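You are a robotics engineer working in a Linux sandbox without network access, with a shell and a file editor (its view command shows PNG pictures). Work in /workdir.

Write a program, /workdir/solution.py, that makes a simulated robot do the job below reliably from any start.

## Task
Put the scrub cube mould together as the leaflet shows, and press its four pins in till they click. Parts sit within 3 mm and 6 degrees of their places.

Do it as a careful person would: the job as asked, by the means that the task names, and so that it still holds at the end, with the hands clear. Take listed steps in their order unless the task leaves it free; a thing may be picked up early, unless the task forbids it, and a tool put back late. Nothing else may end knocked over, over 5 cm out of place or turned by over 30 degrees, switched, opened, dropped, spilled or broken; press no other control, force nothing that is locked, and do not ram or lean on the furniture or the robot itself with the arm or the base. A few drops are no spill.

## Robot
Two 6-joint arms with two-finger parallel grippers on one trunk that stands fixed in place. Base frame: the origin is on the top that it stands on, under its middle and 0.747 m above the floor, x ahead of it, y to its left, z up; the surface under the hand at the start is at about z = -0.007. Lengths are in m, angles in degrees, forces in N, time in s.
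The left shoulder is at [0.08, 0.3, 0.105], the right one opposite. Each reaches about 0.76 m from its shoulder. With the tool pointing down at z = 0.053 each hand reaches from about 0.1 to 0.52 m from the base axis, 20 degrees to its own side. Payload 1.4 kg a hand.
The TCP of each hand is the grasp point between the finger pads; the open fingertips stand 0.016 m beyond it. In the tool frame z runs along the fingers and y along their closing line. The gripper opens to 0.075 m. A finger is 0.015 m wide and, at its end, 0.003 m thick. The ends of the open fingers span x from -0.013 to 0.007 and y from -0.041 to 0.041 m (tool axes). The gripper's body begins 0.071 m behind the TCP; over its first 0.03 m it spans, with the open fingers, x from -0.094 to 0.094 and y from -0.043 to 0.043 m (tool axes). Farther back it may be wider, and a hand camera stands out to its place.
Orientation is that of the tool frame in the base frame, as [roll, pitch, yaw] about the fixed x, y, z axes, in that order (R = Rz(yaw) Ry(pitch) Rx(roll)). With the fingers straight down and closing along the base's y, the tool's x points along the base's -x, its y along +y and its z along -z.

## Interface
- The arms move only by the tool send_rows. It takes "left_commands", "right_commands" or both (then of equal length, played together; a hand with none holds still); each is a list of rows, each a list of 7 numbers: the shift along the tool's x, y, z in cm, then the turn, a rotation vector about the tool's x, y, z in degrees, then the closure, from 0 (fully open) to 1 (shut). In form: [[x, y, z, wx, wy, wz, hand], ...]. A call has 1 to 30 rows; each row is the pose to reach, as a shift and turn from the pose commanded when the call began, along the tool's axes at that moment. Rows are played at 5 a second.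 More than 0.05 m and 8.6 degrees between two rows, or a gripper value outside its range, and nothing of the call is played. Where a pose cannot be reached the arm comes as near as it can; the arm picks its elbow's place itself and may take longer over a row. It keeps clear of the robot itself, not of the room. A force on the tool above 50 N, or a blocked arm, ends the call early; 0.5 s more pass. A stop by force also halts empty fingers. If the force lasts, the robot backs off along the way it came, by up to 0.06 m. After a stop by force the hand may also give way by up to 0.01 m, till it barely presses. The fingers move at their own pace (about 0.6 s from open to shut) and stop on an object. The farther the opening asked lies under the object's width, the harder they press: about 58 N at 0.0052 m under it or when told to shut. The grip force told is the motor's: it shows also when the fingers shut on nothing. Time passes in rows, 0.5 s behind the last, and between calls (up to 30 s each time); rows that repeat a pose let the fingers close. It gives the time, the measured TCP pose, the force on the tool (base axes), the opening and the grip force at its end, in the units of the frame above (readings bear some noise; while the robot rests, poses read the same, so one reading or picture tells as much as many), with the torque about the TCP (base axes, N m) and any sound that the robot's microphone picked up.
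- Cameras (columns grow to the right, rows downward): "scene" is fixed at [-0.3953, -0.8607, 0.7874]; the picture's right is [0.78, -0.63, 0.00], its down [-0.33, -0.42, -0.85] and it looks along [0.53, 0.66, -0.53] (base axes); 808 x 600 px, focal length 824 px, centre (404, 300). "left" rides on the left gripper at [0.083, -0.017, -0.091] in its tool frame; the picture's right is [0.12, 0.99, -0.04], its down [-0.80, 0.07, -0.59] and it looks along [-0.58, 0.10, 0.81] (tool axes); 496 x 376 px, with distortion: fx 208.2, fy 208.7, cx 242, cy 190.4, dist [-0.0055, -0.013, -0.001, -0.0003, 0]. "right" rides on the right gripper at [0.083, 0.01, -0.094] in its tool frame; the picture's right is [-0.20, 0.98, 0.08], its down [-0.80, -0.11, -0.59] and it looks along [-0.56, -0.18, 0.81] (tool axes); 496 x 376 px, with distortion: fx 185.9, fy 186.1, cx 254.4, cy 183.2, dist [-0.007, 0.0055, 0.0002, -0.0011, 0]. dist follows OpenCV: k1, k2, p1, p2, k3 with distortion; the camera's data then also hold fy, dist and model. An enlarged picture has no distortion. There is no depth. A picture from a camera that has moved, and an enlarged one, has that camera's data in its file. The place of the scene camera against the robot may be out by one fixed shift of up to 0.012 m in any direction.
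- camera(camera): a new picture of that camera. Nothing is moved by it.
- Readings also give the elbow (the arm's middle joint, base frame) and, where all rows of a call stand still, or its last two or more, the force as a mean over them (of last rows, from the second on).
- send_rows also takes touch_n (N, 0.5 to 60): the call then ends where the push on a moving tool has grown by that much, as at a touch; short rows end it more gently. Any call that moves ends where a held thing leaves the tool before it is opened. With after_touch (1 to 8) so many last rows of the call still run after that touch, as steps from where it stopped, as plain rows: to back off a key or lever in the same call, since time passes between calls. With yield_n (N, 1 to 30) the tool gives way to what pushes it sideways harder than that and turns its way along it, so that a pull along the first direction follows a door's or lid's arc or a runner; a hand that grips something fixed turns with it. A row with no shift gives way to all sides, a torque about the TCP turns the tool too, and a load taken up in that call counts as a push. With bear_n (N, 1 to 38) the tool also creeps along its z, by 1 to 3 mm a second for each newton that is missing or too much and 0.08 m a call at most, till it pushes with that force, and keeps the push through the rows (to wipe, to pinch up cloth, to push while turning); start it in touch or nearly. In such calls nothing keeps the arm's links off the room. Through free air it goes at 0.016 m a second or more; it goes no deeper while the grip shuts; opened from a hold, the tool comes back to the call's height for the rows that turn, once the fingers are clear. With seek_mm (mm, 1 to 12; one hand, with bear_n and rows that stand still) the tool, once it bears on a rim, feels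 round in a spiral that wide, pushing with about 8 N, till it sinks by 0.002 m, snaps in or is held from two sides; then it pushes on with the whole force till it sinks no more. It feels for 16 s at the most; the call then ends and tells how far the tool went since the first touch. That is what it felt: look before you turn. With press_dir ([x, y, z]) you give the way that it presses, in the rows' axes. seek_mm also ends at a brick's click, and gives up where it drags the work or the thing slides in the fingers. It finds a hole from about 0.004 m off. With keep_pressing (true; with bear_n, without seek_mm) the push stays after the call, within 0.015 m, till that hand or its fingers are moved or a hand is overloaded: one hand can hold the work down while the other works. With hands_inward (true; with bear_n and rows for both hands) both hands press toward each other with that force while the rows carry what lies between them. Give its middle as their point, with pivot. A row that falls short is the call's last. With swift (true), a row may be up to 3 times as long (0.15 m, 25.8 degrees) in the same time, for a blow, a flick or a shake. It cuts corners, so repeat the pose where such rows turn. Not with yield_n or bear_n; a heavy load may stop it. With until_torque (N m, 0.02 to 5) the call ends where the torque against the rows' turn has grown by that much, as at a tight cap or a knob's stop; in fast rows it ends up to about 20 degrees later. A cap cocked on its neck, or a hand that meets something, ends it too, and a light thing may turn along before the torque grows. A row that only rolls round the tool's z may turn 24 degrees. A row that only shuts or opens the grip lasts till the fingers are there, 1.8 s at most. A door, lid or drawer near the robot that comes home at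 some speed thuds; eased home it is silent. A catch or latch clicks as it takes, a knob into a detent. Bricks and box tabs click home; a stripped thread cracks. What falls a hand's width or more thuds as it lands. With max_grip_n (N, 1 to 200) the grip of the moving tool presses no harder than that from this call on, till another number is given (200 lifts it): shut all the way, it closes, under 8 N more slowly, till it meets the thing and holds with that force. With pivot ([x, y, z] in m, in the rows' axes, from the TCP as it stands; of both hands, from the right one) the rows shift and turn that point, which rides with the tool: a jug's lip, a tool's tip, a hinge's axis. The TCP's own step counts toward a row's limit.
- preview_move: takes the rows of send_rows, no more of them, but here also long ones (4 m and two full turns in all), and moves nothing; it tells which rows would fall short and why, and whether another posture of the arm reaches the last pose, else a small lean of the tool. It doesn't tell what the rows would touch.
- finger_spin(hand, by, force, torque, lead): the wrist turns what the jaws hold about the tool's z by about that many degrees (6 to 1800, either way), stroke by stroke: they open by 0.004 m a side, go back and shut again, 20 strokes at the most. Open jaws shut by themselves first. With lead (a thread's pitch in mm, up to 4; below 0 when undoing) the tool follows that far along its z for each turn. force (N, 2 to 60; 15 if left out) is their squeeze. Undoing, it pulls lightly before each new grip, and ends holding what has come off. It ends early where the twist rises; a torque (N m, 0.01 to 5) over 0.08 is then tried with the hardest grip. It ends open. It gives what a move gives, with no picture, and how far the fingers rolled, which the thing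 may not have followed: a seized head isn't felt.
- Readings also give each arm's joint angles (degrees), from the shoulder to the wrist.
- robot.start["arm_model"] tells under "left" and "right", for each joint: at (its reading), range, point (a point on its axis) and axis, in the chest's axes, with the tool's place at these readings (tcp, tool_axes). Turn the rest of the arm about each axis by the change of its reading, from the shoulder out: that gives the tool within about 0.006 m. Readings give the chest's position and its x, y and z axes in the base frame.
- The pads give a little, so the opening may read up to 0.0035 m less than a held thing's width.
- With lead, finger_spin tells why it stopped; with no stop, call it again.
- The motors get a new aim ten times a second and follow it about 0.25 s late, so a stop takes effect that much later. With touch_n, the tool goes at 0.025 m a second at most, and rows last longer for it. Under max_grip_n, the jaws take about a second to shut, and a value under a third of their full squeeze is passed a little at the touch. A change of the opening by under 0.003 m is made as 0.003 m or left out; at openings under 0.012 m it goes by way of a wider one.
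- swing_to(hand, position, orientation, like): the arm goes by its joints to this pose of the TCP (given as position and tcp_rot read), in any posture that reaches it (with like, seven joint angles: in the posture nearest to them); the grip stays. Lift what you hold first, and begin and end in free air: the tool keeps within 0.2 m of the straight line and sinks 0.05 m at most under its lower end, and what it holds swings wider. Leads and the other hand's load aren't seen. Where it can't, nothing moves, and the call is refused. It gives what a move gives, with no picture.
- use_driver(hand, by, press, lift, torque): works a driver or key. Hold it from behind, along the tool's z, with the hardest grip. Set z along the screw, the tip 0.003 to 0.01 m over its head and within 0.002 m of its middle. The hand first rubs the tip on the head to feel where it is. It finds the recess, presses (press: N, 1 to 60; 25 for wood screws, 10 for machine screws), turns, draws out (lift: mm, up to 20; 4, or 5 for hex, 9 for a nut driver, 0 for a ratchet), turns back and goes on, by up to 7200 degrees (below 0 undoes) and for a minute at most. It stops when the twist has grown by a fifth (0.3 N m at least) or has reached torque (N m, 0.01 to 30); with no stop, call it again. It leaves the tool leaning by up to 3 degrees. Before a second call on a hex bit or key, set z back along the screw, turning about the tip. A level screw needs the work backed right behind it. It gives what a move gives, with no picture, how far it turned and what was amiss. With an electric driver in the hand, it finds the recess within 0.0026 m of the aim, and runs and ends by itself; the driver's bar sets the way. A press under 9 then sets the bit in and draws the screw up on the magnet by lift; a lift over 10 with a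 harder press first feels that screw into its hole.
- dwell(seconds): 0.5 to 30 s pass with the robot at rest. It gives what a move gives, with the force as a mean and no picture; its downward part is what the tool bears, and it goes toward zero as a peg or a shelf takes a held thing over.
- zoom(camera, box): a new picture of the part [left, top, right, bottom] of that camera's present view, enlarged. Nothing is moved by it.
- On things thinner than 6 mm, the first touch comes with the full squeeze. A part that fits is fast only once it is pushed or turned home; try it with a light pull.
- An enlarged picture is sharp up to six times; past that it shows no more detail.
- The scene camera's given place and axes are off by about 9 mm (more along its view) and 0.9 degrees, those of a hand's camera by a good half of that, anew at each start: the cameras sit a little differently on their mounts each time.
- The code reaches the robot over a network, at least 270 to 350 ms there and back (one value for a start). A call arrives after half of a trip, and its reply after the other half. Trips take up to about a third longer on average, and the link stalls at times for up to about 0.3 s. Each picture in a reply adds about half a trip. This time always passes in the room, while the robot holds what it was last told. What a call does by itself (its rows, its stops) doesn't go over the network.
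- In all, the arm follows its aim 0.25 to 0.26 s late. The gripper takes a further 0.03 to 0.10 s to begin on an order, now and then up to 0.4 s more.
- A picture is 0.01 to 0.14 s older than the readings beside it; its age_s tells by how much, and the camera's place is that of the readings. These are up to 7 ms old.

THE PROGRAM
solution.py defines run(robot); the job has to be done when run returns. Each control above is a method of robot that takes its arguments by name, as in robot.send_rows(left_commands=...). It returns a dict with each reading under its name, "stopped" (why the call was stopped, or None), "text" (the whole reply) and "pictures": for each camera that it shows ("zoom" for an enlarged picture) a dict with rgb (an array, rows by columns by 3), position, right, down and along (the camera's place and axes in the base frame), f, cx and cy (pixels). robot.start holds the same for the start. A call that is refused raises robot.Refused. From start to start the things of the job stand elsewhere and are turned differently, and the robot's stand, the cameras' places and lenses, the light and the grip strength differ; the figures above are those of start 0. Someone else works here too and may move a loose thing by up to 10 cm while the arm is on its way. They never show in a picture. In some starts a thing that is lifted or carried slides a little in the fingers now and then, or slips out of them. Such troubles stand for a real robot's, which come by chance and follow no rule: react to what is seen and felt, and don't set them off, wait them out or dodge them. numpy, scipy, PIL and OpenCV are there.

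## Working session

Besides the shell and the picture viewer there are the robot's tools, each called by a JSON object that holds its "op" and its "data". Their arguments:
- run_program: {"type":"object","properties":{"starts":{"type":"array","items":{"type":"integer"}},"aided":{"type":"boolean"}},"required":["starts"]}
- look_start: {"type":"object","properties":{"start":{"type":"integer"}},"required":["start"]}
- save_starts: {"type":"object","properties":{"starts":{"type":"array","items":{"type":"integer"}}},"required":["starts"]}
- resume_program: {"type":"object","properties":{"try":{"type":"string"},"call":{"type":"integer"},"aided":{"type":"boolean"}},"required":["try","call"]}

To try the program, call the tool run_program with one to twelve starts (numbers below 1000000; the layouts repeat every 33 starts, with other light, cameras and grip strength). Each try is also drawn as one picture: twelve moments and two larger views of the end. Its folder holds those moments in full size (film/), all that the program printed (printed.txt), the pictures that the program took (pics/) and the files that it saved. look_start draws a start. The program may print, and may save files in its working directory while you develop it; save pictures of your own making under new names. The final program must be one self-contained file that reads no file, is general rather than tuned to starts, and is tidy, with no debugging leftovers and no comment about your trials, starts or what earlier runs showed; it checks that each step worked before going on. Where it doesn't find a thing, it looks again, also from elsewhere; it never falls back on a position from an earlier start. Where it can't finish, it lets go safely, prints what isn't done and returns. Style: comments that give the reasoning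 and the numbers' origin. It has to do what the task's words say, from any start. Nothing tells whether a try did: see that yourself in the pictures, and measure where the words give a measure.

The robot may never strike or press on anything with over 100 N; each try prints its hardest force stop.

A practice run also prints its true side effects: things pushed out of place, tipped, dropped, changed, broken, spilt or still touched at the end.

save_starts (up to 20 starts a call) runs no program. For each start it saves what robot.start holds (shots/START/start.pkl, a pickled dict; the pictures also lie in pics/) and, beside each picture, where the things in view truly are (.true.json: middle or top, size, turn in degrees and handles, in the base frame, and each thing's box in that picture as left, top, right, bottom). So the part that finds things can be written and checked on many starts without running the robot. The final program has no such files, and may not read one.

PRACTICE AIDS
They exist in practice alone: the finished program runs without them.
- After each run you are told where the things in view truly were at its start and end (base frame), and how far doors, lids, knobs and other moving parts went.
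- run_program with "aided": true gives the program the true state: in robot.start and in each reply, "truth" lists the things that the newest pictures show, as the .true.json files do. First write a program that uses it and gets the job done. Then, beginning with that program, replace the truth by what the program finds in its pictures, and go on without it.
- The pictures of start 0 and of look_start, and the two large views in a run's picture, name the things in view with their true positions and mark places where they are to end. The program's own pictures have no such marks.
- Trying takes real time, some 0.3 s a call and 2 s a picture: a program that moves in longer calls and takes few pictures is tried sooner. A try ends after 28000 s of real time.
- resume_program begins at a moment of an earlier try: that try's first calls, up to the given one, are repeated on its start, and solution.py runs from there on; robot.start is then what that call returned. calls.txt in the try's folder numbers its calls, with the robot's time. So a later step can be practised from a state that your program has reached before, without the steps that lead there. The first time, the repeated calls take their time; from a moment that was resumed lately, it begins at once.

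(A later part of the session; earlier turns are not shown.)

```bash
cd /workdir && cat src/a_kin.py src/d_arm.py src/e_room.py
```

```text
"""Put the scrub cube mould together and press its four pins home.

The fits are closer than the arms' readings are true, so the hand cameras do the measuring. Edge models of the
parts are fitted to the pictures: first the base's, from several sides, which tells how each arm errs; then each
part's before it is gripped; then the held part's and the mould's in one picture, to steer the one into the other.
Lengths are in m and angles in radians unless MM or DEG stands beside them. Poses are 4 x 4 matrices.
"""
import contextlib
import copy
import itertools
import math
from typing import NamedTuple

import cv2
import numpy as np
from numpy.linalg import inv
from scipy.optimize import least_squares
from scipy.spatial.transform import Rotation

MM, DEG = 0.001, math.pi / 180
X, Y, Z = 0, 1, 2


class Setback(Exception):
    """A step has not worked; it may on another attempt."""


# ---------------------------------------------------------------- poses

def norm(v):
    return np.sqrt(np.einsum("...i,...i", v, v))


def unit(v):
    return np.asarray(v, float) / np.expand_dims(norm(v) + 1e-12, -1)


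def frame(axes=np.eye(3), origin=(0, 0, 0)):
    pose = np.zeros(np.broadcast_shapes(np.shape(axes)[:-2], np.shape(origin)[:-1]) + (4, 4))
    pose[..., :3, :3], pose[..., :3, 3], pose[..., 3, 3] = axes, origin, 1
    return pose


def shift(x=0.0, y=0.0, z=0.0):
    return frame(origin=np.stack(np.broadcast_arrays(x, y, z), -1))


def turn(axis, angle):
    pose = frame(origin=np.zeros(np.shape(angle) + (3,)))
    i, j = (axis + 1) % 3, (axis + 2) % 3
    pose[..., i, i] = pose[..., j, j] = np.cos(angle)
    pose[..., j, i], pose[..., i, j] = np.sin(angle), -np.sin(angle)
    return pose


def motion(x):
    """The pose given by a shift and a rotation vector; twist is the reverse."""
    return frame(cv2.Rodrigues(np.array(x[3:6], float))[0], x[:3])


def twist(pose):
    return np.concatenate([pose[..., :3, 3], Rotation.from_matrix(pose[..., :3, :3]).as_rotvec()], -1)


def nudged(pose, x):
    """The pose shifted along the room's axes and turned about them, round its own origin; gap is the reverse."""
    return frame(motion(x)[:3, :3] @ pose[:3, :3], pose[:3, 3] + x[:3])


def gap(pose, goal):
    return twist(frame(goal[:3, :3] @ pose[:3, :3].T, goal[:3, 3] - pose[:3, 3]))


def straight(pose, goal, length, angle):
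    """Poses on the straight way to the goal, no farther apart than this."""
    way = gap(pose, goal)
    count = math.ceil(max(norm(way[:3]) / length, norm(way[3:]) / angle) + 1e-6)
    return np.array([nudged(pose, way * k / count) for k in range(1, count + 1)])


def apply(pose, points):
    moved = np.asarray(points, float) @ np.swapaxes(pose[..., :3, :3], -1, -2)
    return moved + (pose[:3, 3] if pose.ndim == 2 else pose[..., None, :3, 3])


def grid(*values):
    """Every combination of the values, one array for each argument."""
    return np.array(list(itertools.product(*values)), float).T


def yaw_of(pose):
    return math.atan2(pose[Y, X], pose[X, X])


# ---------------------------------------------------------------- the arms

# From arm_model, with the upper arm upright, the forearm level and the tool down: for each joint the step from the
# joint before, its axis, and its reading in that posture. The seven readings include one of a joint that isn't there.
JOINTS = [0, 1, 3, 4, 5, 6]
SHOULDER_REACH, UPPER_ARM, FOREARM, WRIST_DROP = 0.02, 0.264, (0.245, 0.060), 0.074
LINKS = [(shift(), Z), (shift(x=SHOULDER_REACH), Y), (shift(z=UPPER_ARM), Y), (shift(FOREARM[0], 0, FOREARM[1]), Y),
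         (shift(z=-WRIST_DROP), X), (shift(), Z)]
UPRIGHT = np.array([0, 0, 90, 90, 90, 0]) * DEG
WRIST_TO_TOOL = shift(-0.044, 0, -0.1663) @ turn(Y, math.pi)
FULL_OPENING = 0.075
FINGERTIP = 0.016
TIPS = (0, 0, FINGERTIP)
# The links' weights (link, centre, kg) are estimates; how far each joint sags beyond its reading for each N m of
# their torque was fitted to hand-camera pictures of the base.
WEIGHTS = [(1, (0, 0, 0.132), 1.2), (2, (0.122, 0, 0.03), 0.9), (3, (0.04, 0, -0.074), 0.45), (4, (0, 0, -0.035), 0.35),
           (5, (0, 0, -0.086), 0.6)]
SAG = np.array([0, 0.08, 0.08, 0.38, 0.8, 0]) * DEG
STIFFNESS = np.array([80, 80, 80, 10, 10, 10])  # N m for each radian that a joint lags its command, measured by pressing


class Arm:
    """One arm. Poses given to it and told by it are true ones, as far as its calibration knows."""

    def __init__(self, robot, hand):
        self.robot, self.hand = robot, hand
        start, side = robot.start, 1 if hand == "left" else -1
        model = start["arm_model"][hand]
        self.senses = np.array([-side, 1, 1, 1, side, side])
        self.limits = np.array(model["range"])[JOINTS] * DEG
        self.shoulder = shift(model["point"][0][X], model["point"][0][Y], start["chest position"][Z])
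        self.joint_errors, self.mount_error, self.foot_error = np.zeros(6), np.eye(4), np.eye(4)
        self.calibrated, self.gains = False, np.ones(3)
        self.opening, self.held, self.hold = FULL_OPENING, None, None  # hold: the held part's pose in the tool
        self.command, self.anchored, self.heard_click = None, False, False
        self.failures = []  # the tool's poses at which work on the present part has failed
        self.read(start)
        self.lens = self.full_view = Picture(start["pictures"][hand])
        self.told_mount = inv(self.reading) @ self.lens.pose

    def links(self, joints):
        """The frames of the six links and of the tool."""
        angles, frames = (joints - UPRIGHT) * self.senses, [self.shoulder]
        for i, (step, axis) in enumerate(LINKS):
            frames.append(frames[-1] @ step @ turn(axis, angles[..., i]))
        return frames[1:] + [frames[-1] @ WRIST_TO_TOOL]

    def pose_at(self, joints):
        return self.links(joints)[-1]

    def joints_for(self, pose):
        """The one posture, elbow up, that the joints' ranges may allow; NaN where the arm is too short."""
        wrist = inv(self.shoulder) @ pose @ inv(WRIST_TO_TOOL)
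        heading = np.arctan2(wrist[..., Y, 3], wrist[..., X, 3])
        w = turn(Z, -heading) @ wrist
        pitch, roll = np.arctan2(w[..., 0, 2], w[..., 2, 2]), -np.arcsin(np.clip(w[..., 1, 2], -1, 1))
        spin = np.arctan2(w[..., 1, 0], w[..., 1, 1])
        out, up = w[..., X, 3] - SHOULDER_REACH + WRIST_DROP * np.sin(pitch), w[..., Z, 3] + WRIST_DROP * np.cos(pitch)
        span = np.hypot(out, up)
        cosine = (UPPER_ARM ** 2 + span ** 2 - norm(FOREARM) ** 2) / (2 * UPPER_ARM * span)
        upper = np.arctan2(out, up) - np.where(np.abs(cosine) < 1, np.arccos(np.clip(cosine, -1, 1)), np.nan)
        fore = math.atan2(FOREARM[1], FOREARM[0]) - np.arctan2(up - UPPER_ARM * np.cos(upper), out - UPPER_ARM * np.sin(upper))
        return np.stack([heading, upper, fore - upper, pitch - fore, roll, spin], -1) * self.senses + UPRIGHT

    def slack(self, joints):
        """How far a true posture is from the nearest end of a joint's range."""
        read = joints - self.joint_errors
        return np.nan_to_num(np.minimum(read - self.limits[:, 0], self.limits[:, 1] - read).min(-1), nan=-1.0)

    def torques(self, joints, loads):
        """The torques about the joints from forces on the links, each given as (link, point in it, force)."""
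        links, torques = self.links(joints), np.zeros(6)
        origins = np.array([link[:3, 3] for link in links[:6]])
        axes = np.array([link[:3, axis] for link, (_, axis) in zip(links, LINKS)]) * self.senses[:, None]
        for link, point, force in loads:
            torques += (np.cross(apply(links[link], point) - origins, force) * axes).sum(1) * (np.arange(6) <= link)
        return torques

    def sag(self, joints):
        return SAG * self.torques(joints, [(link, centre, (0, 0, -9.81 * mass)) for link, centre, mass in WEIGHTS])

    @property
    def joints(self):
        read = self.joints_for(self.reading)
        return read + self.joint_errors + self.sag(read)

    @property
    def pose(self):
        return self.pose_at(self.joints)

    @property
    def mount(self):
        return self.told_mount @ self.mount_error

    def reading_for(self, joints):
        read = joints - self.joint_errors
        return self.pose_at(read - self.sag(read))

    def read(self, reply):
        axes = Rotation.from_euler("xyz", reply[self.hand + "_tcp_rot"], degrees=True).as_matrix()
        self.reading = self.foot_error @ frame(axes, reply[self.hand + "_position"])
        self.width, self.force = reply[self.hand + "_gripper_width"], np.array(reply[self.hand + "_force"])
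        self.heard_click |= any(word in str(reply.get("heard")) for word in ("click", "snap"))
        self.reply = reply

    def anchor(self):
        """Rows count from the commanded pose, which isn't told, at the start or after a stop; this sets it."""
        self.command, self.anchored, told = self.reading, False, inv(self.foot_error) @ self.reading
        angles = Rotation.from_matrix(told[:3, :3]).as_euler("xyz", degrees=True)
        # Close to the robot itself this is refused; the reading has to do till the arm is in the open again.
        with contextlib.suppress(self.robot.Refused):
            self.read(self.robot.swing_to(hand=self.hand, position=told[:3, 3].tolist(), orientation=angles.tolist()))
            self.anchored = True

    def restand(self, change):
        """Take it that the whole arm stands this much elsewhere on the table."""
        self.foot_error, self.shoulder, self.reading, self.command = (
            change @ pose for pose in (self.foot_error, self.shoulder, self.reading, self.command))

    def play(self, commands, **options):
        """Send these commanded poses as rows."""
        if self.command is None:
            self.anchor()
        # A way that begins where the tool is may begin more than a row's length from where it was told to be.
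        commands = [*straight(self.command, commands[0], 0.04, 8 * DEG), *commands[1:]]
        # Twenty rows turn by less than half a turn, so their rotation vectors don't wrap round.
        for first in range(0, len(commands), 20):
            part = np.array(commands[first:first + 20])
            steps = twist(inv(self.command) @ part)
            rows = np.c_[steps[:, :3] * 100, steps[:, 3:] / DEG, np.full(len(part), 1 - self.opening / FULL_OPENING)]
            self.read(self.robot.send_rows(**{self.hand + "_commands": rows.tolist()}, **options))
            self.command = part[-1]
            if self.reply["stopped"] or "out of reach" in self.reply["text"]:
                dbg("STOP", self.reply["stopped"], [l for l in self.reply["text"].split("\n") if not l.startswith(("left_", "right_", "chest", "time"))])
                self.command = None
                raise Setback(f"the {self.hand} arm was stopped: {self.reply['stopped'] or 'out of reach'}")

    def steps(self, start, end, length=0.03, angle=7 * DEG):
        """Postures on the joints' straight way, with the tool moving no farther than this between them."""
        poses = self.pose_at(np.linspace(start, end, 11))
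        moves = twist(inv(poses[:-1]) @ poses[1:])
        count = math.ceil(10 * max(norm(moves[:, :3]).max() / length, norm(moves[:, 3:]).max() / angle) + 1e-6)
        return np.linspace(start, end, count + 1)[1:]

    def follow(self, postures):
        way = np.concatenate([self.steps(a, b) for a, b in zip([self.joints] + postures, postures)])
        self.play([self.reading_for(joints) for joints in (*way, way[-1], way[-1])])
        # After a long turn the wrist may still be on its way.
        for _ in range(3):
            if norm(gap(self.reading, self.command)[3:]) > 1.7 * DEG:
                self.play([self.command] * 2)
        if not self.anchored:
            self.anchor()

    def slide(self, goal, step=0.01):
        """Go straight to a nearby pose."""
        postures = self.joints_for(straight(self.pose, goal, step, 5 * DEG))
        if self.slack(postures).min() < 0:
            raise Setback(f"the {self.hand} arm doesn't reach")
        self.play([self.reading_for(joints) for joints in postures])

    def nudge(self, goal):
        """Make up for the millimetres by which friction keeps the tool from its command."""
        # Correcting it all, or the least tilt, would only make the sticking joints hunt.
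        way = gap(self.pose, goal)
        way[3:5] *= np.abs(way[3:5]) > 0.6 * DEG
        self.play([nudged(self.command, 0.8 * way)])

    def sink(self, goal, beyond, up=(0, 0, 1)):
        """Lower the command slowly to this far under the goal's height, keeping the side steps that nudges have added."""
        depth = self.command[Z, 3] - self.reading[Z, 3] + self.pose[Z, 3] - goal[Z, 3] + beyond
        self.play(straight(self.command, shift(*np.multiply(up, -depth / up[Z])) @ self.command, 0.003, DEG))

    def push(self, command, forces, point=TIPS):
        """Command the soft joints so far beyond this pose that this point of the tool presses down with each force in turn."""
        joints = self.joints_for(command)
        lead = self.torques(joints, [(6, point, (0, 0, -1))]) / STIFFNESS
        self.play(self.pose_at(np.clip(joints + np.outer(forces, lead), *(self.limits + (DEG, -DEG)).T)))

    def relax(self):
        """Stop pressing on anything."""
        self.play(straight(self.command, self.reading, 0.012, 4 * DEG))

    def tips_under(self, force):
        """Where the fingertips are while they press down with this force, under which the joints give unread."""
        return apply(self.pose_at(self.joints + SAG * self.torques(self.joints, [(6, TIPS, (0, 0, force))])), TIPS)

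    def set_opening(self, opening, **options):
        if self.command is None:
            self.anchor()
        self.opening = opening
        self.play([self.command] * 3, **options)

    def would_see(self, joints, points):
        """Which of the points the camera shows well in each posture."""
        in_camera = apply(inv(self.pose_at(joints) @ self.mount), points)
        return self.full_view.shows(self.full_view.pixels(in_camera), 12) & (norm(in_camera) < SIGHT)

    def look(self, around=None):
        """A picture without distortion; enlarged to show little more than these points, if any are given."""
        size = self.lens.size
        low, high = np.zeros(2), size
        if around is not None:
            uv = self.lens.pixels(apply(inv(self.pose @ self.mount), around))
            part = size * np.clip(((np.ptp(uv, axis=0) + 30) / size).max(), 1 / 5, 1)
            low = np.clip((uv.min(0) + uv.max(0) - part) / 2, 0, size - part)
            high = low + part
        reply = self.robot.zoom(camera=self.hand, box=[int(v) for v in (*low, *high)])
        picture = Picture(reply["pictures"]["zoom"], self.gains)
        self.reading = self.foot_error @ picture.pose @ inv(self.told_mount)
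        picture.pose = self.pose @ self.mount
        for piece in gripper_pieces(self.width):
            if around is not None and self.held is not None:
                # Of what lies between the fingers, only their fronts hide anything.
                picture.hide(apply(inv(self.mount), piece[piece[:, X] > 0]), 0.5 * MM)
            else:
                picture.hide(apply(inv(self.mount), piece), 1.5 * MM if self.calibrated else 6 * MM)
        if around is None:
            self.full_view = picture
        keep("pic", pose=picture.pose, gains=self.gains, mount=self.mount, width=self.width, hand=self.hand, hidden=np.packbits(picture.hidden))
        return picture


def finger_section(z):
    """A finger at this z of the tool, measured on pictures (mm): its front, its back and its thickness."""
    return 7.0, np.interp(z, (-63, -52, -10, 16), (-88, -88, -27, -4)), np.interp(z, (-63, -53, -11, 16), (24, 24, 7.7, 3))


def gripper_pieces(width):
    """The corners of convex pieces that make up what the hand's camera sees of its gripper."""
    pieces = [grid((-92, 11), (-50, 50), (-88, -58)).T * MM]
    for side, ends in itertools.product((-1, 1), ((16, -11), (-11, -53, -63))):
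        pieces.append(np.array([(x, side * (width / 2 / MM + y), z) for z in ends for x in finger_section(z)[:2]
                                for y in (0, finger_section(z)[2] + 1)]) * MM)
    return pieces


# ---------------------------------------------------------------- keeping clear

FAR = 0.03  # clearances beyond this aren't told apart
SLACK = 2 * DEG  # kept from the joints' ends, for corrections
# Spheres round the arm's links (link, x, y, z, radius), from pictures of the robot and from where preview_move has
# the hand meet the arm. The first five make up the upper arm.
LINK_SPHERES = [(1, 0, 0, 0, 0.045), *[(1, 0, 0, z, 0.033) for z in (0.05, 0.1, 0.15, 0.2)], (2, 0.17, 0, 0.06, 0.04),
                (3, 0, 0, 0, 0.048), (3, 0.068, 0, -0.074, 0.042), (4, 0, 0, 0, 0.04), (5, 0, 0, -0.055, 0.036)]
FOOT = ((-0.04, -0.11, -0.2), (0.04, 0.11, -0.04))  # an arm's foot, about its shoulder
TURRET = ((-0.055, -0.055, -0.2), (0.055, 0.055, 0.06))  # what turns on the foot
BOOM = ((-0.055, -0.065, -0.04), (0.055, 0.065, 0.3))  # what the other arm is kept out of round an upper arm
# Boxes (pose, low corner, high corner) that hold the room's fittings however the robot stands: the post between the
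# arms, the higher table on the left, whatever is behind the robot, and the leaflet with the things beside it.
FIXTURES = [(shift(), (-0.3, -0.055, -0.1), (0.055, 0.055, 1.0)), (shift(), (-1, 0.53, -0.1), (0.16, 1, 0.17)),
            (shift(), (-1, -1, -0.1), (-0.22, 1, 1.0)), (shift(x=0.47) @ turn(Y, 25 * DEG), (0, -1, -0.1), (0.5, 1, 0.6))]


def gripper_spheres(arm, width):
    """Spheres (x, y, z, radius) that fill the fingers, the gripper's body and the camera, in the tool's frame."""
    spheres = [(x, y, -77, 17) for x in (-78, -54, -30, -6) for y in (-28, 0, 28)]
    for side, z in itertools.product((-1, 1), (15, 12, 9, 6, 3, 0, -4, -8, -13, -19, -27, -37, -50)):
        front, back, thickness = finger_section(z)
        r = thickness / 2
        spheres += [(x, side * (width / 2 / MM + r), z, r)
                    for x in np.linspace(back + r, front - r, 1 + math.ceil((front - back - 2 * r) / max(4.5, 2.5 * r)))]
    camera = arm.mount[:3, 3] / MM
    spheres += [(*(camera - 8 * arm.mount[:3, Z]), 23), (50, camera[Y] / 2, -112, 18), (15, 0, -112, 18)]
    spheres = np.array(spheres) * MM
    # The fingertips are steered to their place; the rest is the less sure the farther it lies, by the tool's tilt of 2 degrees.
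    spheres[:, 3] += 0.04 * norm(spheres[:, :3] - TIPS)
    return spheres


def arm_spheres(arm, joints, width, load=np.zeros((0, 4))):
    """Centres (posture, sphere, xyz) and radii of the spheres round the arm and its load, the arm's own first."""
    links, at_tool = arm.links(joints), np.r_[gripper_spheres(arm, width), load]
    centres = [apply(links[sphere[0]], [sphere[1:4]]) for sphere in LINK_SPHERES] + [apply(links[-1], at_tool[:, :3])]
    return np.concatenate(centres, 1), np.r_[[sphere[4] for sphere in LINK_SPHERES], at_tool[:, 3]]


def rooms_round(centres, radii, boxes):
    """For each box and each row of spheres, the least distance between them."""
    radii = np.broadcast_to(radii, centres.shape[:-1])
    lows, highs = (np.moveaxis(centres, -1, 0) + side * (radii + FAR) for side in (-1, 1))
    lowest, highest, rooms = np.stack(lows.min(-1), -1), np.stack(highs.max(-1), -1), []
    for pose, low, high in boxes:
        # To save time, only what comes near the box is measured.
        corners = apply(pose, grid(*zip(low, high)).T)
        rows = np.all((lowest < corners.max(0)) & (highest > corners.min(0)), -1)
        near = np.nonzero(rows[..., None] & (lows[Z] < corners[:, Z].max()))
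        local = apply(inv(pose), centres[near])
        beyond = np.maximum(low - local, local - high)
        rooms.append(np.full(rows.shape, FAR))
        np.minimum.at(rooms[-1], near[:-1], norm(np.maximum(beyond, 0)) + np.minimum(np.max([*beyond.T], 0), 0) - radii[near])
    return rooms


def room_for_hand(arm, poses, width, boxes):
    spheres = gripper_spheres(arm, width)
    return np.min(rooms_round(apply(poses, spheres[:, :3]), spheres[:, 3], boxes), 0)


def clearances(arm, joints, width, boxes, load=np.zeros((0, 4))):
    """For each posture, how near the arm, from its forearm on, and its load come to each piece of the upper arm and each box."""
    rooms = []
    # The robot refuses a posture in which the arm would meet itself by its readings, whatever the truth.
    for posture, margin in ((joints - arm.joint_errors, 3 * MM), (joints, 0)):
        centres, radii = arm_spheres(arm, posture, width, load)
        rooms += [(norm(centres[:, 5:] - centres[:, k, None]) - radii[5:]).min(1) - radii[k] - margin for k in range(5)]
    return np.transpose(rooms + rooms_round(centres[:, 5:], radii[5:], boxes))


def load_of(arm):
    return np.zeros((0, 4)) if arm.held is None else np.pad(apply(arm.hold, arm.held.points[::4]), ((0, 0), (0, 1)))


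def route(arm, goal, boxes):
    """The corners of a clear way to the goal posture: the straight one, else the shortest of many detours."""
    if arm.slack(goal) < 0:
        raise Setback(f"the {arm.hand} arm doesn't reach")
    start, load = arm.joints, load_of(arm)
    ends = clearances(arm, np.array([start, goal]), arm.width, boxes, load)
    random = np.random.default_rng(0)
    ways = [[goal]]
    for size in np.linspace(4, 45, 400) * DEG:
        aside = size * random.normal(size=6) * (0.5, 1, 1, 1, 0.5, 0.5)
        first, last = np.sort(random.uniform(-0.3, 1.3, 2)).clip(0, 1)
        corners = [start + share * (goal - start) + aside for share in (first, last)]
        ways.append([*np.clip(corners, *(arm.limits + (SLACK, -SLACK)).T + arm.joint_errors), goal])
    for wanted, growth in ((0.02, 0.2), (0.008, 0.05)):
        for way in ways:
            postures = np.concatenate([arm.steps(a, b, 0.008, 3 * DEG) for a, b in zip([start] + way, way)])
            # From whatever is nearer than wanted at an end of the way, the arm has to draw away as it goes.
            gone = 0.008 * growth * np.arange(len(postures))[:, None]
            needed = np.minimum(wanted, np.minimum(ends[0] + gone, ends[1] + gone[::-1]) - 2 * MM)
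            if all(np.all(clearances(arm, postures[part], arm.width, boxes, load) > needed[part])
                   for part in (slice(0, None, 5), slice(None))):
                return way
    raise Setback(f"no clear way for the {arm.hand} arm")


def pointing_down(heading, lean=0.0, roll=0.0):
    """The tool's axes with its camera's side toward the heading; a lean swings the fingertips to that side."""
    return turn(Z, heading) @ turn(X, math.pi + roll) @ turn(Y, lean)


def viewpoints(arm, target, distances, boxes):
    """Clear postures that show the target, and the sight line from each."""
    heading, lean, roll, distance = grid(np.arange(0, 360, 15) * DEG, np.arange(-20, 51, 14) * DEG,
                                         np.arange(-28, 29, 14) * DEG, distances)
    postures, sights = np.zeros((0, 6)), np.zeros((0, 3))
    # In the tool's frame: beyond the fingertips is best; near the arm's own foot, beside or between them must do.
    for k, sight in enumerate(unit([(-0.27, 0, 1), (-0.47, 0, 1), (-0.5, 0.5, 1), (-0.5, -0.5, 1), (-1.0, 0, 1)])):
        if k >= 2 and len(postures) >= 20:
            break
        poses = shift(*target) @ pointing_down(heading, lean, roll) @ frame(origin=-arm.mount[:3, 3] - np.outer(distance, sight))
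        joints, lines = arm.joints_for(poses), poses[:, :3, :3] @ sight
        good = np.flatnonzero((arm.slack(joints) > 2 * SLACK) & (lines[:, Z] < -0.7))
        good = good[clearances(arm, joints[good], arm.width, boxes, load_of(arm)).min(1) > 0.02]
        postures, sights = np.r_[postures, joints[good]], np.r_[sights, lines[good]]
    if not len(postures):
        raise Setback(f"the {arm.hand} camera can't be brought to look there")
    return postures, sights
```

```bash
cd /workdir && cat > /tmp/q.py <<'E'
import pickle,sys,numpy as np
np.set_printoptions(precision=1,suppress=True,linewidth=200)
log,notes=pickle.load(open('runs/026_start6/log.pkl','rb'))
print(type(log[0]), log[440].keys() if isinstance(log[440],dict) else [type(x) for x in log[440]])
E
python3 /tmp/q.py; cat src/z_log.py; cat tr.py
```

```text
<class 'tuple'> [<class 'str'>, <class 'dict'>, <class 'dict'>]


import pickle as _pickle, time as _time
class _Logged:
    def __init__(self, robot):
        self._r = robot; self.start = robot.start; self.Refused = robot.Refused
        self.log = [('start', {}, self._strip(robot.start))]
        self.notes = []
    def _strip(self, r):
        o = dict(r)
        o['pictures'] = {k: {a: (b if a != 'rgb' else cv2.imencode('.jpg', b[:, :, ::-1], [cv2.IMWRITE_JPEG_QUALITY, 93, cv2.IMWRITE_JPEG_SAMPLING_FACTOR, cv2.IMWRITE_JPEG_SAMPLING_FACTOR_444])[1].tobytes()) for a, b in v.items()} for k, v in r.get('pictures', {}).items()}
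        return o
    def __getattr__(self, name):
        f = getattr(self._r, name)
        def g(**kw):
            try:
                r = f(**kw)
            except Exception as e:
                self.log.append((name, kw, {'refused': str(e)})); raise
            self.log.append((name, kw, self._strip(r)))
            return r
        return g
_run = run
_L = None
def dbg(*a):
    print('[%d]' % (len(_L.log) - 1), *a)
def dbg_index():
    return len(_L.log) - 1
def keep(name, **kw):
    import copy
    _L.notes.append((len(_L.log) - 1, name, copy.deepcopy(kw)))
def run(robot):
    global _L
    np.set_printoptions(precision=2, suppress=True, linewidth=200)
    L = _L = _Logged(robot); t0 = _time.time(); c0 = _time.process_time()
    try:
        _run(L)
    except BaseException:
        import traceback; print('CRASH', traceback.format_exc())
    finally:
        _pickle.dump((L.log, L.notes), open('log.pkl', 'wb'))
        print('wall %.0f cpu %.0f calls %d' % (_time.time() - t0, _time.process_time() - c0, len(L.log)))
        print(' ' * 3000)
def save_state(job):
    keep("state", job={k: ([(p.shape.name, p.pose) for p in v] if k in ("built", "loose", "taken") else {s: p.pose for s, p in v.items()} if k == "trays" else v) for k, v in job.__dict__.items() if k not in ("arms", "shapes", "move")},
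         move=job.move and (job.move.part.shape.name, job.move.part.pose, job.move.goal),
         arms=[{k: (v.name if k == "held" and v else v) for k, v in a.__dict__.items() if k not in ("robot", "lens", "reply", "full_view")} for a in job.arms])
"""tr.py run [name] [from to]: changes of the true poses, by call"""
import sys
from dev import *
log,notes=loadlog('runs/'+sys.argv[1]); name=sys.argv[2] if len(sys.argv)>2 else ''
a,b=(int(sys.argv[3]),int(sys.argv[4])) if len(sys.argv)>4 else (0,9999)
seen=set()
for i,l in enumerate(log):
    for t in l[2].get('truth',[]):
        k=(t['name'],tuple(t['centre']),t.get('tilt'))
        if name in t['name'] and k not in seen:
            seen.add(k)
            if a<=i<=b: print(i,t['name'],t['centre'],'yaw',t.get('yaw'),'tilt',t.get('tilt'),t.get('foot_top_z'))
```

```bash
cd /workdir && cat > /tmp/q.py <<'E'
import pickle,sys,numpy as np
np.set_printoptions(precision=1,suppress=True,linewidth=200)
log,notes=pickle.load(open('runs/026_start6/log.pkl','rb'))
for i in range(440,459):
    n,kw,r=log[i]
    print(i,n,{k:(np.array(v)[-1] if 'commands' in k else v) for k,v in kw.items() if k!='box'}, np.array(r.get('left_position',[0]))*1000, r.get('left_tcp_rot'), r.get('left_force'), r.get('left_gripper_width'), r.get('left_joint angles'), r.get('refused','')[:150])
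print(log[446][2]['text'])
E
python3 /tmp/q.py; python3 tr.py 026_start6 base 430 470; python3 tr.py 026_start6 pin 440 460
```

```text
440 zoom {'camera': 'left'} [0] None None None None 
441 zoom {'camera': 'left'} [0] None None None None 
442 send_rows {'left_commands': array([ 1.8,  0. ,  1.1, -0. ,  0. ,  0. ,  1. ])} [172.4  55.   59.7] [-177.2, 59.5, 136.8] [-3.5, 5.1, 6.4] 0.0156 [79.1, -36.0, 0.0, 161.7, -0.7, 117.7, 19.7] 
443 zoom {'camera': 'left'} [0] None None None None 
444 zoom {'camera': 'left'} [0] None None None None 
445 send_rows {'left_commands': array([ 5.2,  1.7, -0.7, -1.7, 10.3,  5.2,  1. ])} [171.8  55.5  53.5] [-177.1, 58.4, 136.5] [-1.0, -2.1, 6.8] 0.0156 [78.6, -35.1, 0.0, 162.1, -1.3, 116.6, 19.7] 
446 send_rows {'left_commands': array([ -5.7,  -1.4,  -0.4,   2.5, -10.3,  -5.5,   1. ])} [172.1  55.   54.9] [-176.4, 59.0, 137.1] [-0.2, -0.9, 5.5] 0.0156 [78.6, -35.5, 0.0, 162.4, -1.7, 116.6, 19.6] 
447 dwell {'seconds': 0.5} [172.1  55.   54.9] [-176.4, 59.0, 137.1] [-0.5, -2.0, 5.1] 0.0156 [78.6, -35.5, 0.0, 162.4, -1.8, 116.6, 19.6] 
448 swing_to {'hand': 'left', 'position': [0.17209999999999998, 0.055, 0.054900000000000004], 'orientation': [-176.4, 59.00000000000002, 137.09999999999997]} [172.1  54.1  56.7] [-176.0, 59.3, 137.5] [0.5, 4.7, -0.1] 0.0156 [78.6, -35.6, 0.0, 162.3, -1.9, 116.7, 19.7] 
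449 send_rows {'left_commands': array([ 0.,  0.,  0.,  0., -0., -0.,  1.])} [171.7  54.1  56.4] [-176.1, 59.2, 137.4] [-0.1, 2.1, 0.8] 0.0156 [78.7, -35.6, 0.0, 162.3, -1.9, 116.8, 19.7] 
450 send_rows {'left_commands': array([-4.5, -0.1, -2.6,  0. , -0.2, -0.1,  1. ])} [167.4  70.2  81.7] [178.9, 54.1, 132.6] [0.0, -0.6, -7.2] 0.0156 [78.3, -39.9, 0.0, 153.8, 16.7, 115.6, 19.5] 
451 swing_to {'hand': 'right', 'position': [0.11880000000000002, -0.539, 0.2245], 'orientation': [-178.8, 30.7, 102.7]} [167.5  70.2  81.6] [178.9, 54.1, 132.6] [0.6, -1.3, -5.4] 0.0156 [78.3, -39.9, 0.0, 153.8, 16.7, 115.6, 19.5] 
452 send_rows {'right_commands': array([ 0.,  0., -0., -0., -0.,  0.,  1.])} [167.5  70.2  81.6] [178.9, 54.1, 132.6] [-0.1, -0.4, -5.7] 0.0156 [78.3, -39.9, 0.0, 153.8, 16.7, 115.6, 19.5] 
453 send_rows {'left_commands': array([  1. ,  33.3, -28.1, -70.5,  10.3, -58.3,   1. ])} [243.3 466.7 228.9] [-177.2, 41.7, -132.7] [2.1, -1.1, -0.2] 0.0156 [-42.7, -29.6, 0.0, 109.4, 58.4, 90.2, 3.4] 
454 send_rows {'left_commands': array([  2.6,  13.2,  -2.4, -18.1,  10.9, -22.3,   1. ])} [125.8 534.6 225.4] [-179.0, 30.1, -105.6] [0.8, -1.1, -1.0] 0.0156 [-75.1, -19.8, 0.0, 99.8, 70.0, 88.7, -0.6] 
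455 send_rows {'right_commands': array([ 35.8,  27.4, -17.2,  -8.6,  48.6, -14.7,   1. ])} [125.8 534.6 225.4] [-179.0, 30.1, -105.6] [0.7, -1.8, -2.0] 0.0156 [-75.1, -19.8, 0.0, 99.8, 70.0, 88.7, -0.6] 
456 send_rows {'right_commands': array([ 5.4, -0.9,  2.1,  5.7,  2.6, -0. ,  1. ])} [125.8 534.6 225.4] [-179.0, 30.1, -105.6] [0.3, -2.0, -2.7] 0.0156 [-75.1, -19.8, 0.0, 99.8, 70.0, 88.7, -0.6] 
457 zoom {'camera': 'right'} [0] None None None None 
458 zoom {'camera': 'left'} [0] None None None None 
time_s: 927.1
left_position: [0.1721, 0.055, 0.0549]
left_tcp_rot: [-176.4, 59.0, 137.1]
left_force: [-0.2, -0.9, 5.5]
left_wrist_torque: [-0.12, -0.08, 0.09]
left_gripper_width: 0.0156
left_grip_force: 54.7
left_joint angles: [78.6, -35.5, 0.0, 162.4, -1.7, 116.6, 19.6]
left_elbow: [0.034, 0.4311, 0.32]
left hand out of reach, approached as far as the arm can: row 2 (row 2: the arm would meet the robot's body; short by 0.012 m and 3.0 degrees)
right_position: [0.1188, -0.539, 0.2245]
right_tcp_rot: [-178.8, 30.7, 102.7]
right_force: [1.3, 0.0, 0.6]
right_wrist_torque: [-0.04, 0.01, -0.08]
right_gripper_width: 0.0
right_grip_force: 42.5
right_joint angles: [-74.9, -19.9, 0.0, 100.2, 69.1, 92.5, 2.1]
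right_elbow: [0.0421, -0.2329, 0.353]
left joints allow a turn about the tool's z of: [0.0, -80.0]
chest position: [-0.0, -0.0001, 0.105]
chest axes: [[1.0, 0.0, 0.0], [0.0, 1.0, 0.0], [0.0, 0.0, 1.0]]
442 mould base [0.268, -0.02, 0.002] yaw -84.0 tilt 0 [-0.006, 0.01]
450 mould base [0.256, -0.003, 0.014] yaw -86.0 tilt 8 [-0.008, 0.036]
455 mould base [0.303, 0.063, 0.007] yaw -112.0 tilt 3 [-0.008, 0.022]
442 locking pin [0.178, 0.049, 0.036] yaw 122.0 tilt 1 [0.012, 0.06]
442 locking pin [0.357, -0.088, 0.026] yaw 155.0 tilt 0 [0.002, 0.05]
443 locking pin [0.358, -0.088, 0.026] yaw 155.0 tilt 0 [0.002, 0.05]
445 locking pin [0.178, 0.049, 0.033] yaw 122.0 tilt 1 [0.009, 0.057]
446 locking pin [0.178, 0.049, 0.032] yaw 122.0 tilt 1 [0.008, 0.056]
450 locking pin [0.172, 0.067, 0.056] yaw 121.0 tilt 6 [0.031, 0.08]
450 locking pin [0.346, -0.075, 0.026] yaw 152.0 tilt 8 [0.001, 0.051]
453 locking pin [0.139, 0.345, 0.006] yaw 119.0 tilt 102 [-0.009, 0.02]
453 locking pin [0.243, 0.468, 0.204] yaw -148.0 tilt 18 [0.178, 0.23]
453 locking pin [0.349, -0.042, 0.026] yaw 126.0 tilt 3 [0.002, 0.05]
454 locking pin [0.123, 0.533, 0.198] yaw -122.0 tilt 30 [0.172, 0.224]
```

```bash
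cd /workdir && grep -h "STOP" runs/*/printed.txt | cut -c1-260 | sort | uniq | head -50; ls runs | wc -l; du -sh runs
```

```text
[216] STOP stopped in row 1 (right hand): the held thing left the tool; the commanded pose is now the measured one ["left joints allow a turn about the tool's z of: [130.0, -130.0]", 'stopped in row 1 (right hand): the held thing left the tool; the commanded p
[238] STOP stopped in row 7 (right hand): the held thing left the tool; the commanded pose is now the measured one ["right joints allow a turn about the tool's z of: [210.0, -40.0]", 'stopped in row 7 (right hand): the held thing left the tool; the commanded p
[267] STOP stopped in row 10 (right hand): the held thing left the tool; the commanded pose is now the measured one ["right joints allow a turn about the tool's z of: [150.0, -90.0]", 'stopped in row 10 (right hand): the held thing left the tool; the commanded
[39] STOP None ['left hand out of reach, approached as far as the arm can: row 12 (row 12: joint 4 at its end (1 is at the shoulder); short by 0.026 m and 4.0 degrees)', "left joints allow a turn about the tool's z of: [130.0, -40.0]"]
[406] STOP stopped in row 2 (left hand): the force on the tool passed its limit at 50 N (the readings are from after the stop); the commanded pose is now the measured one ["left joints allow a turn about the tool's z of: [160.0, -100.0]", 'heard: snap', 'stops
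[427] STOP None ["left hand out of reach, approached as far as the arm can: row 3 (row 3: the arm would meet the robot's body; short by 0.003 m and 0.0 degrees)", "left joints allow a turn about the tool's z of: [0.0, -100.0]"]
[438] STOP stopped in row 2 (right hand): the force on the tool passed its limit at 50 N (the readings are from after the stop); the commanded pose is now the measured one ["right joints allow a turn about the tool's z of: [160.0, -90.0]", 'heard: snap', 'stop
[446] STOP None ["left hand out of reach, approached as far as the arm can: row 2 (row 2: the arm would meet the robot's body; short by 0.012 m and 3.0 degrees)", "left joints allow a turn about the tool's z of: [0.0, -80.0]"]
[500] STOP None ['right hand out of reach, approached as far as the arm can: row 3 (row 3: the arm would meet the other arm; short by 0.008 m and 1.0 degrees)', "right joints allow a turn about the tool's z of: [60.0, 0.0]"]
[507] STOP None ["left hand out of reach, approached as far as the arm can: row 2 (row 2: the arm would meet the robot's body; short by 0.008 m and 1.0 degrees)", "left joints allow a turn about the tool's z of: [80.0, 0.0]"]
[524] STOP None ["left hand out of reach, approached as far as the arm can: row 4 (row 4: the arm would meet the robot's body; short by 0.009 m and 0.0 degrees)", "left joints allow a turn about the tool's z of: [0.0, -60.0]"]
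[538] STOP stopped in row 9 (left hand): the arm was blocked; the commanded pose is now the measured one ["left joints allow a turn about the tool's z of: [220.0, -20.0]", 'the left forearm leant on something, up to 19 N', 'stops so far: 1', 'stopped in row 9 
[541] STOP None ["left hand out of reach, approached as far as the arm can: row 3 (row 3: the arm would meet the robot's body; short by 0.007 m and 1.0 degrees)", "left joints allow a turn about the tool's z of: [50.0, -20.0]"]
[563] STOP stopped in row 6 (left hand): the arm was blocked; the commanded pose is now the measured one ["left joints allow a turn about the tool's z of: [210.0, -30.0]", 'the left forearm leant on something, up to 13 N', 'stops so far: 2', 'stopped in row 6 
[578] STOP stopped in row 8 (left hand): the arm was blocked; the commanded pose is now the measured one ["left joints allow a turn about the tool's z of: [210.0, -40.0]", 'the left forearm leant on something, up to 18 N', 'stops so far: 3', 'stopped in row 8 
[593] STOP stopped in row 2 (right hand): the force on the tool passed its limit at 50 N (the readings are from after the stop); the commanded pose is now the measured one ["right joints allow a turn about the tool's z of: [10.0, -60.0]", 'heard: snap', 'stops
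[593] STOP stopped in row 5 (left hand): the arm was blocked; the commanded pose is now the measured one ["left joints allow a turn about the tool's z of: [230.0, -20.0]", 'the left forearm leant on something, up to 19 N', 'stops so far: 4', 'stopped in row 5 
[613] STOP stopped in row 7 (left hand): the arm was blocked (forearm on something outside); the commanded pose is now the measured one ["left joints allow a turn about the tool's z of: [200.0, -40.0]", 'the left forearm leant on something, up to 28 N', 'stops
[619] STOP stopped in row 3 (left hand): the arm was blocked; the commanded pose is now the measured one ["left joints allow a turn about the tool's z of: [200.0, -40.0]", 'the left forearm leant on something, up to 23 N', 'stops so far: 6', 'stopped in row 3 
[629] STOP stopped in row 8 (left hand): the arm was blocked; the commanded pose is now the measured one ["left joints allow a turn about the tool's z of: [200.0, -50.0]", 'the left forearm leant on something, up to 21 N', 'stops so far: 7', 'stopped in row 8 
[649] STOP stopped in row 5 (left hand): the arm was blocked (forearm on something outside); the commanded pose is now the measured one ["left joints allow a turn about the tool's z of: [230.0, -20.0]", 'the left forearm leant on something, up to 27 N', 'stops
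[655] STOP stopped in row 4 (left hand): the arm was blocked; the commanded pose is now the measured one ["left joints allow a turn about the tool's z of: [230.0, -20.0]", 'the left forearm leant on something, up to 28 N', 'stops so far: 9', 'stopped in row 4 
[665] STOP stopped in row 14 (left hand): the arm was blocked; the commanded pose is now the measured one ["left joints allow a turn about the tool's z of: [160.0, -70.0]", 'the left forearm leant on something, up to 32 N', 'stops so far: 10', 'stopped in row 
[680] STOP stopped in row 5 (left hand): the arm was blocked; the commanded pose is now the measured one ["left joints allow a turn about the tool's z of: [220.0, -20.0]", 'the left forearm leant on something, up to 33 N', 'stops so far: 11', 'stopped in row 5
[725] STOP None ["left hand out of reach, approached as far as the arm can: row 2 (row 2: the arm would meet the robot's body; short by 0.005 m and 0.0 degrees)", "left joints allow a turn about the tool's z of: [20.0, -70.0]"]
[743] STOP None ["left hand out of reach, approached as far as the arm can: row 2 (row 2: the arm would meet the robot's body; short by 0.012 m and 1.0 degrees)", "left joints allow a turn about the tool's z of: [20.0, -80.0]"]
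[761] STOP None ["left hand out of reach, approached as far as the arm can: row 2 (row 2: the arm would meet the robot's body; short by 0.005 m and 0.0 degrees)", "left joints allow a turn about the tool's z of: [20.0, -70.0]"]
[81] STOP stopped in row 7 (left hand): the held thing left the tool; the commanded pose is now the measured one ["left joints allow a turn about the tool's z of: [210.0, -30.0]", 'stopped in row 7 (left hand): the held thing left the tool; the commanded pose 
[86] STOP None ['left hand out of reach, approached as far as the arm can: row 3 (row 3: joint 4 at its end (1 is at the shoulder); short by 0.008 m and 0.0 degrees)', "left joints allow a turn about the tool's z of: [70.0, 0.0]"]
[86] STOP None ['left hand out of reach, approached as far as the arm can: row 3 (row 3: joint 4 at its end (1 is at the shoulder); short by 0.009 m and 0.0 degrees)', "left joints allow a turn about the tool's z of: [70.0, 0.0]"]
98
4.5G	runs
```

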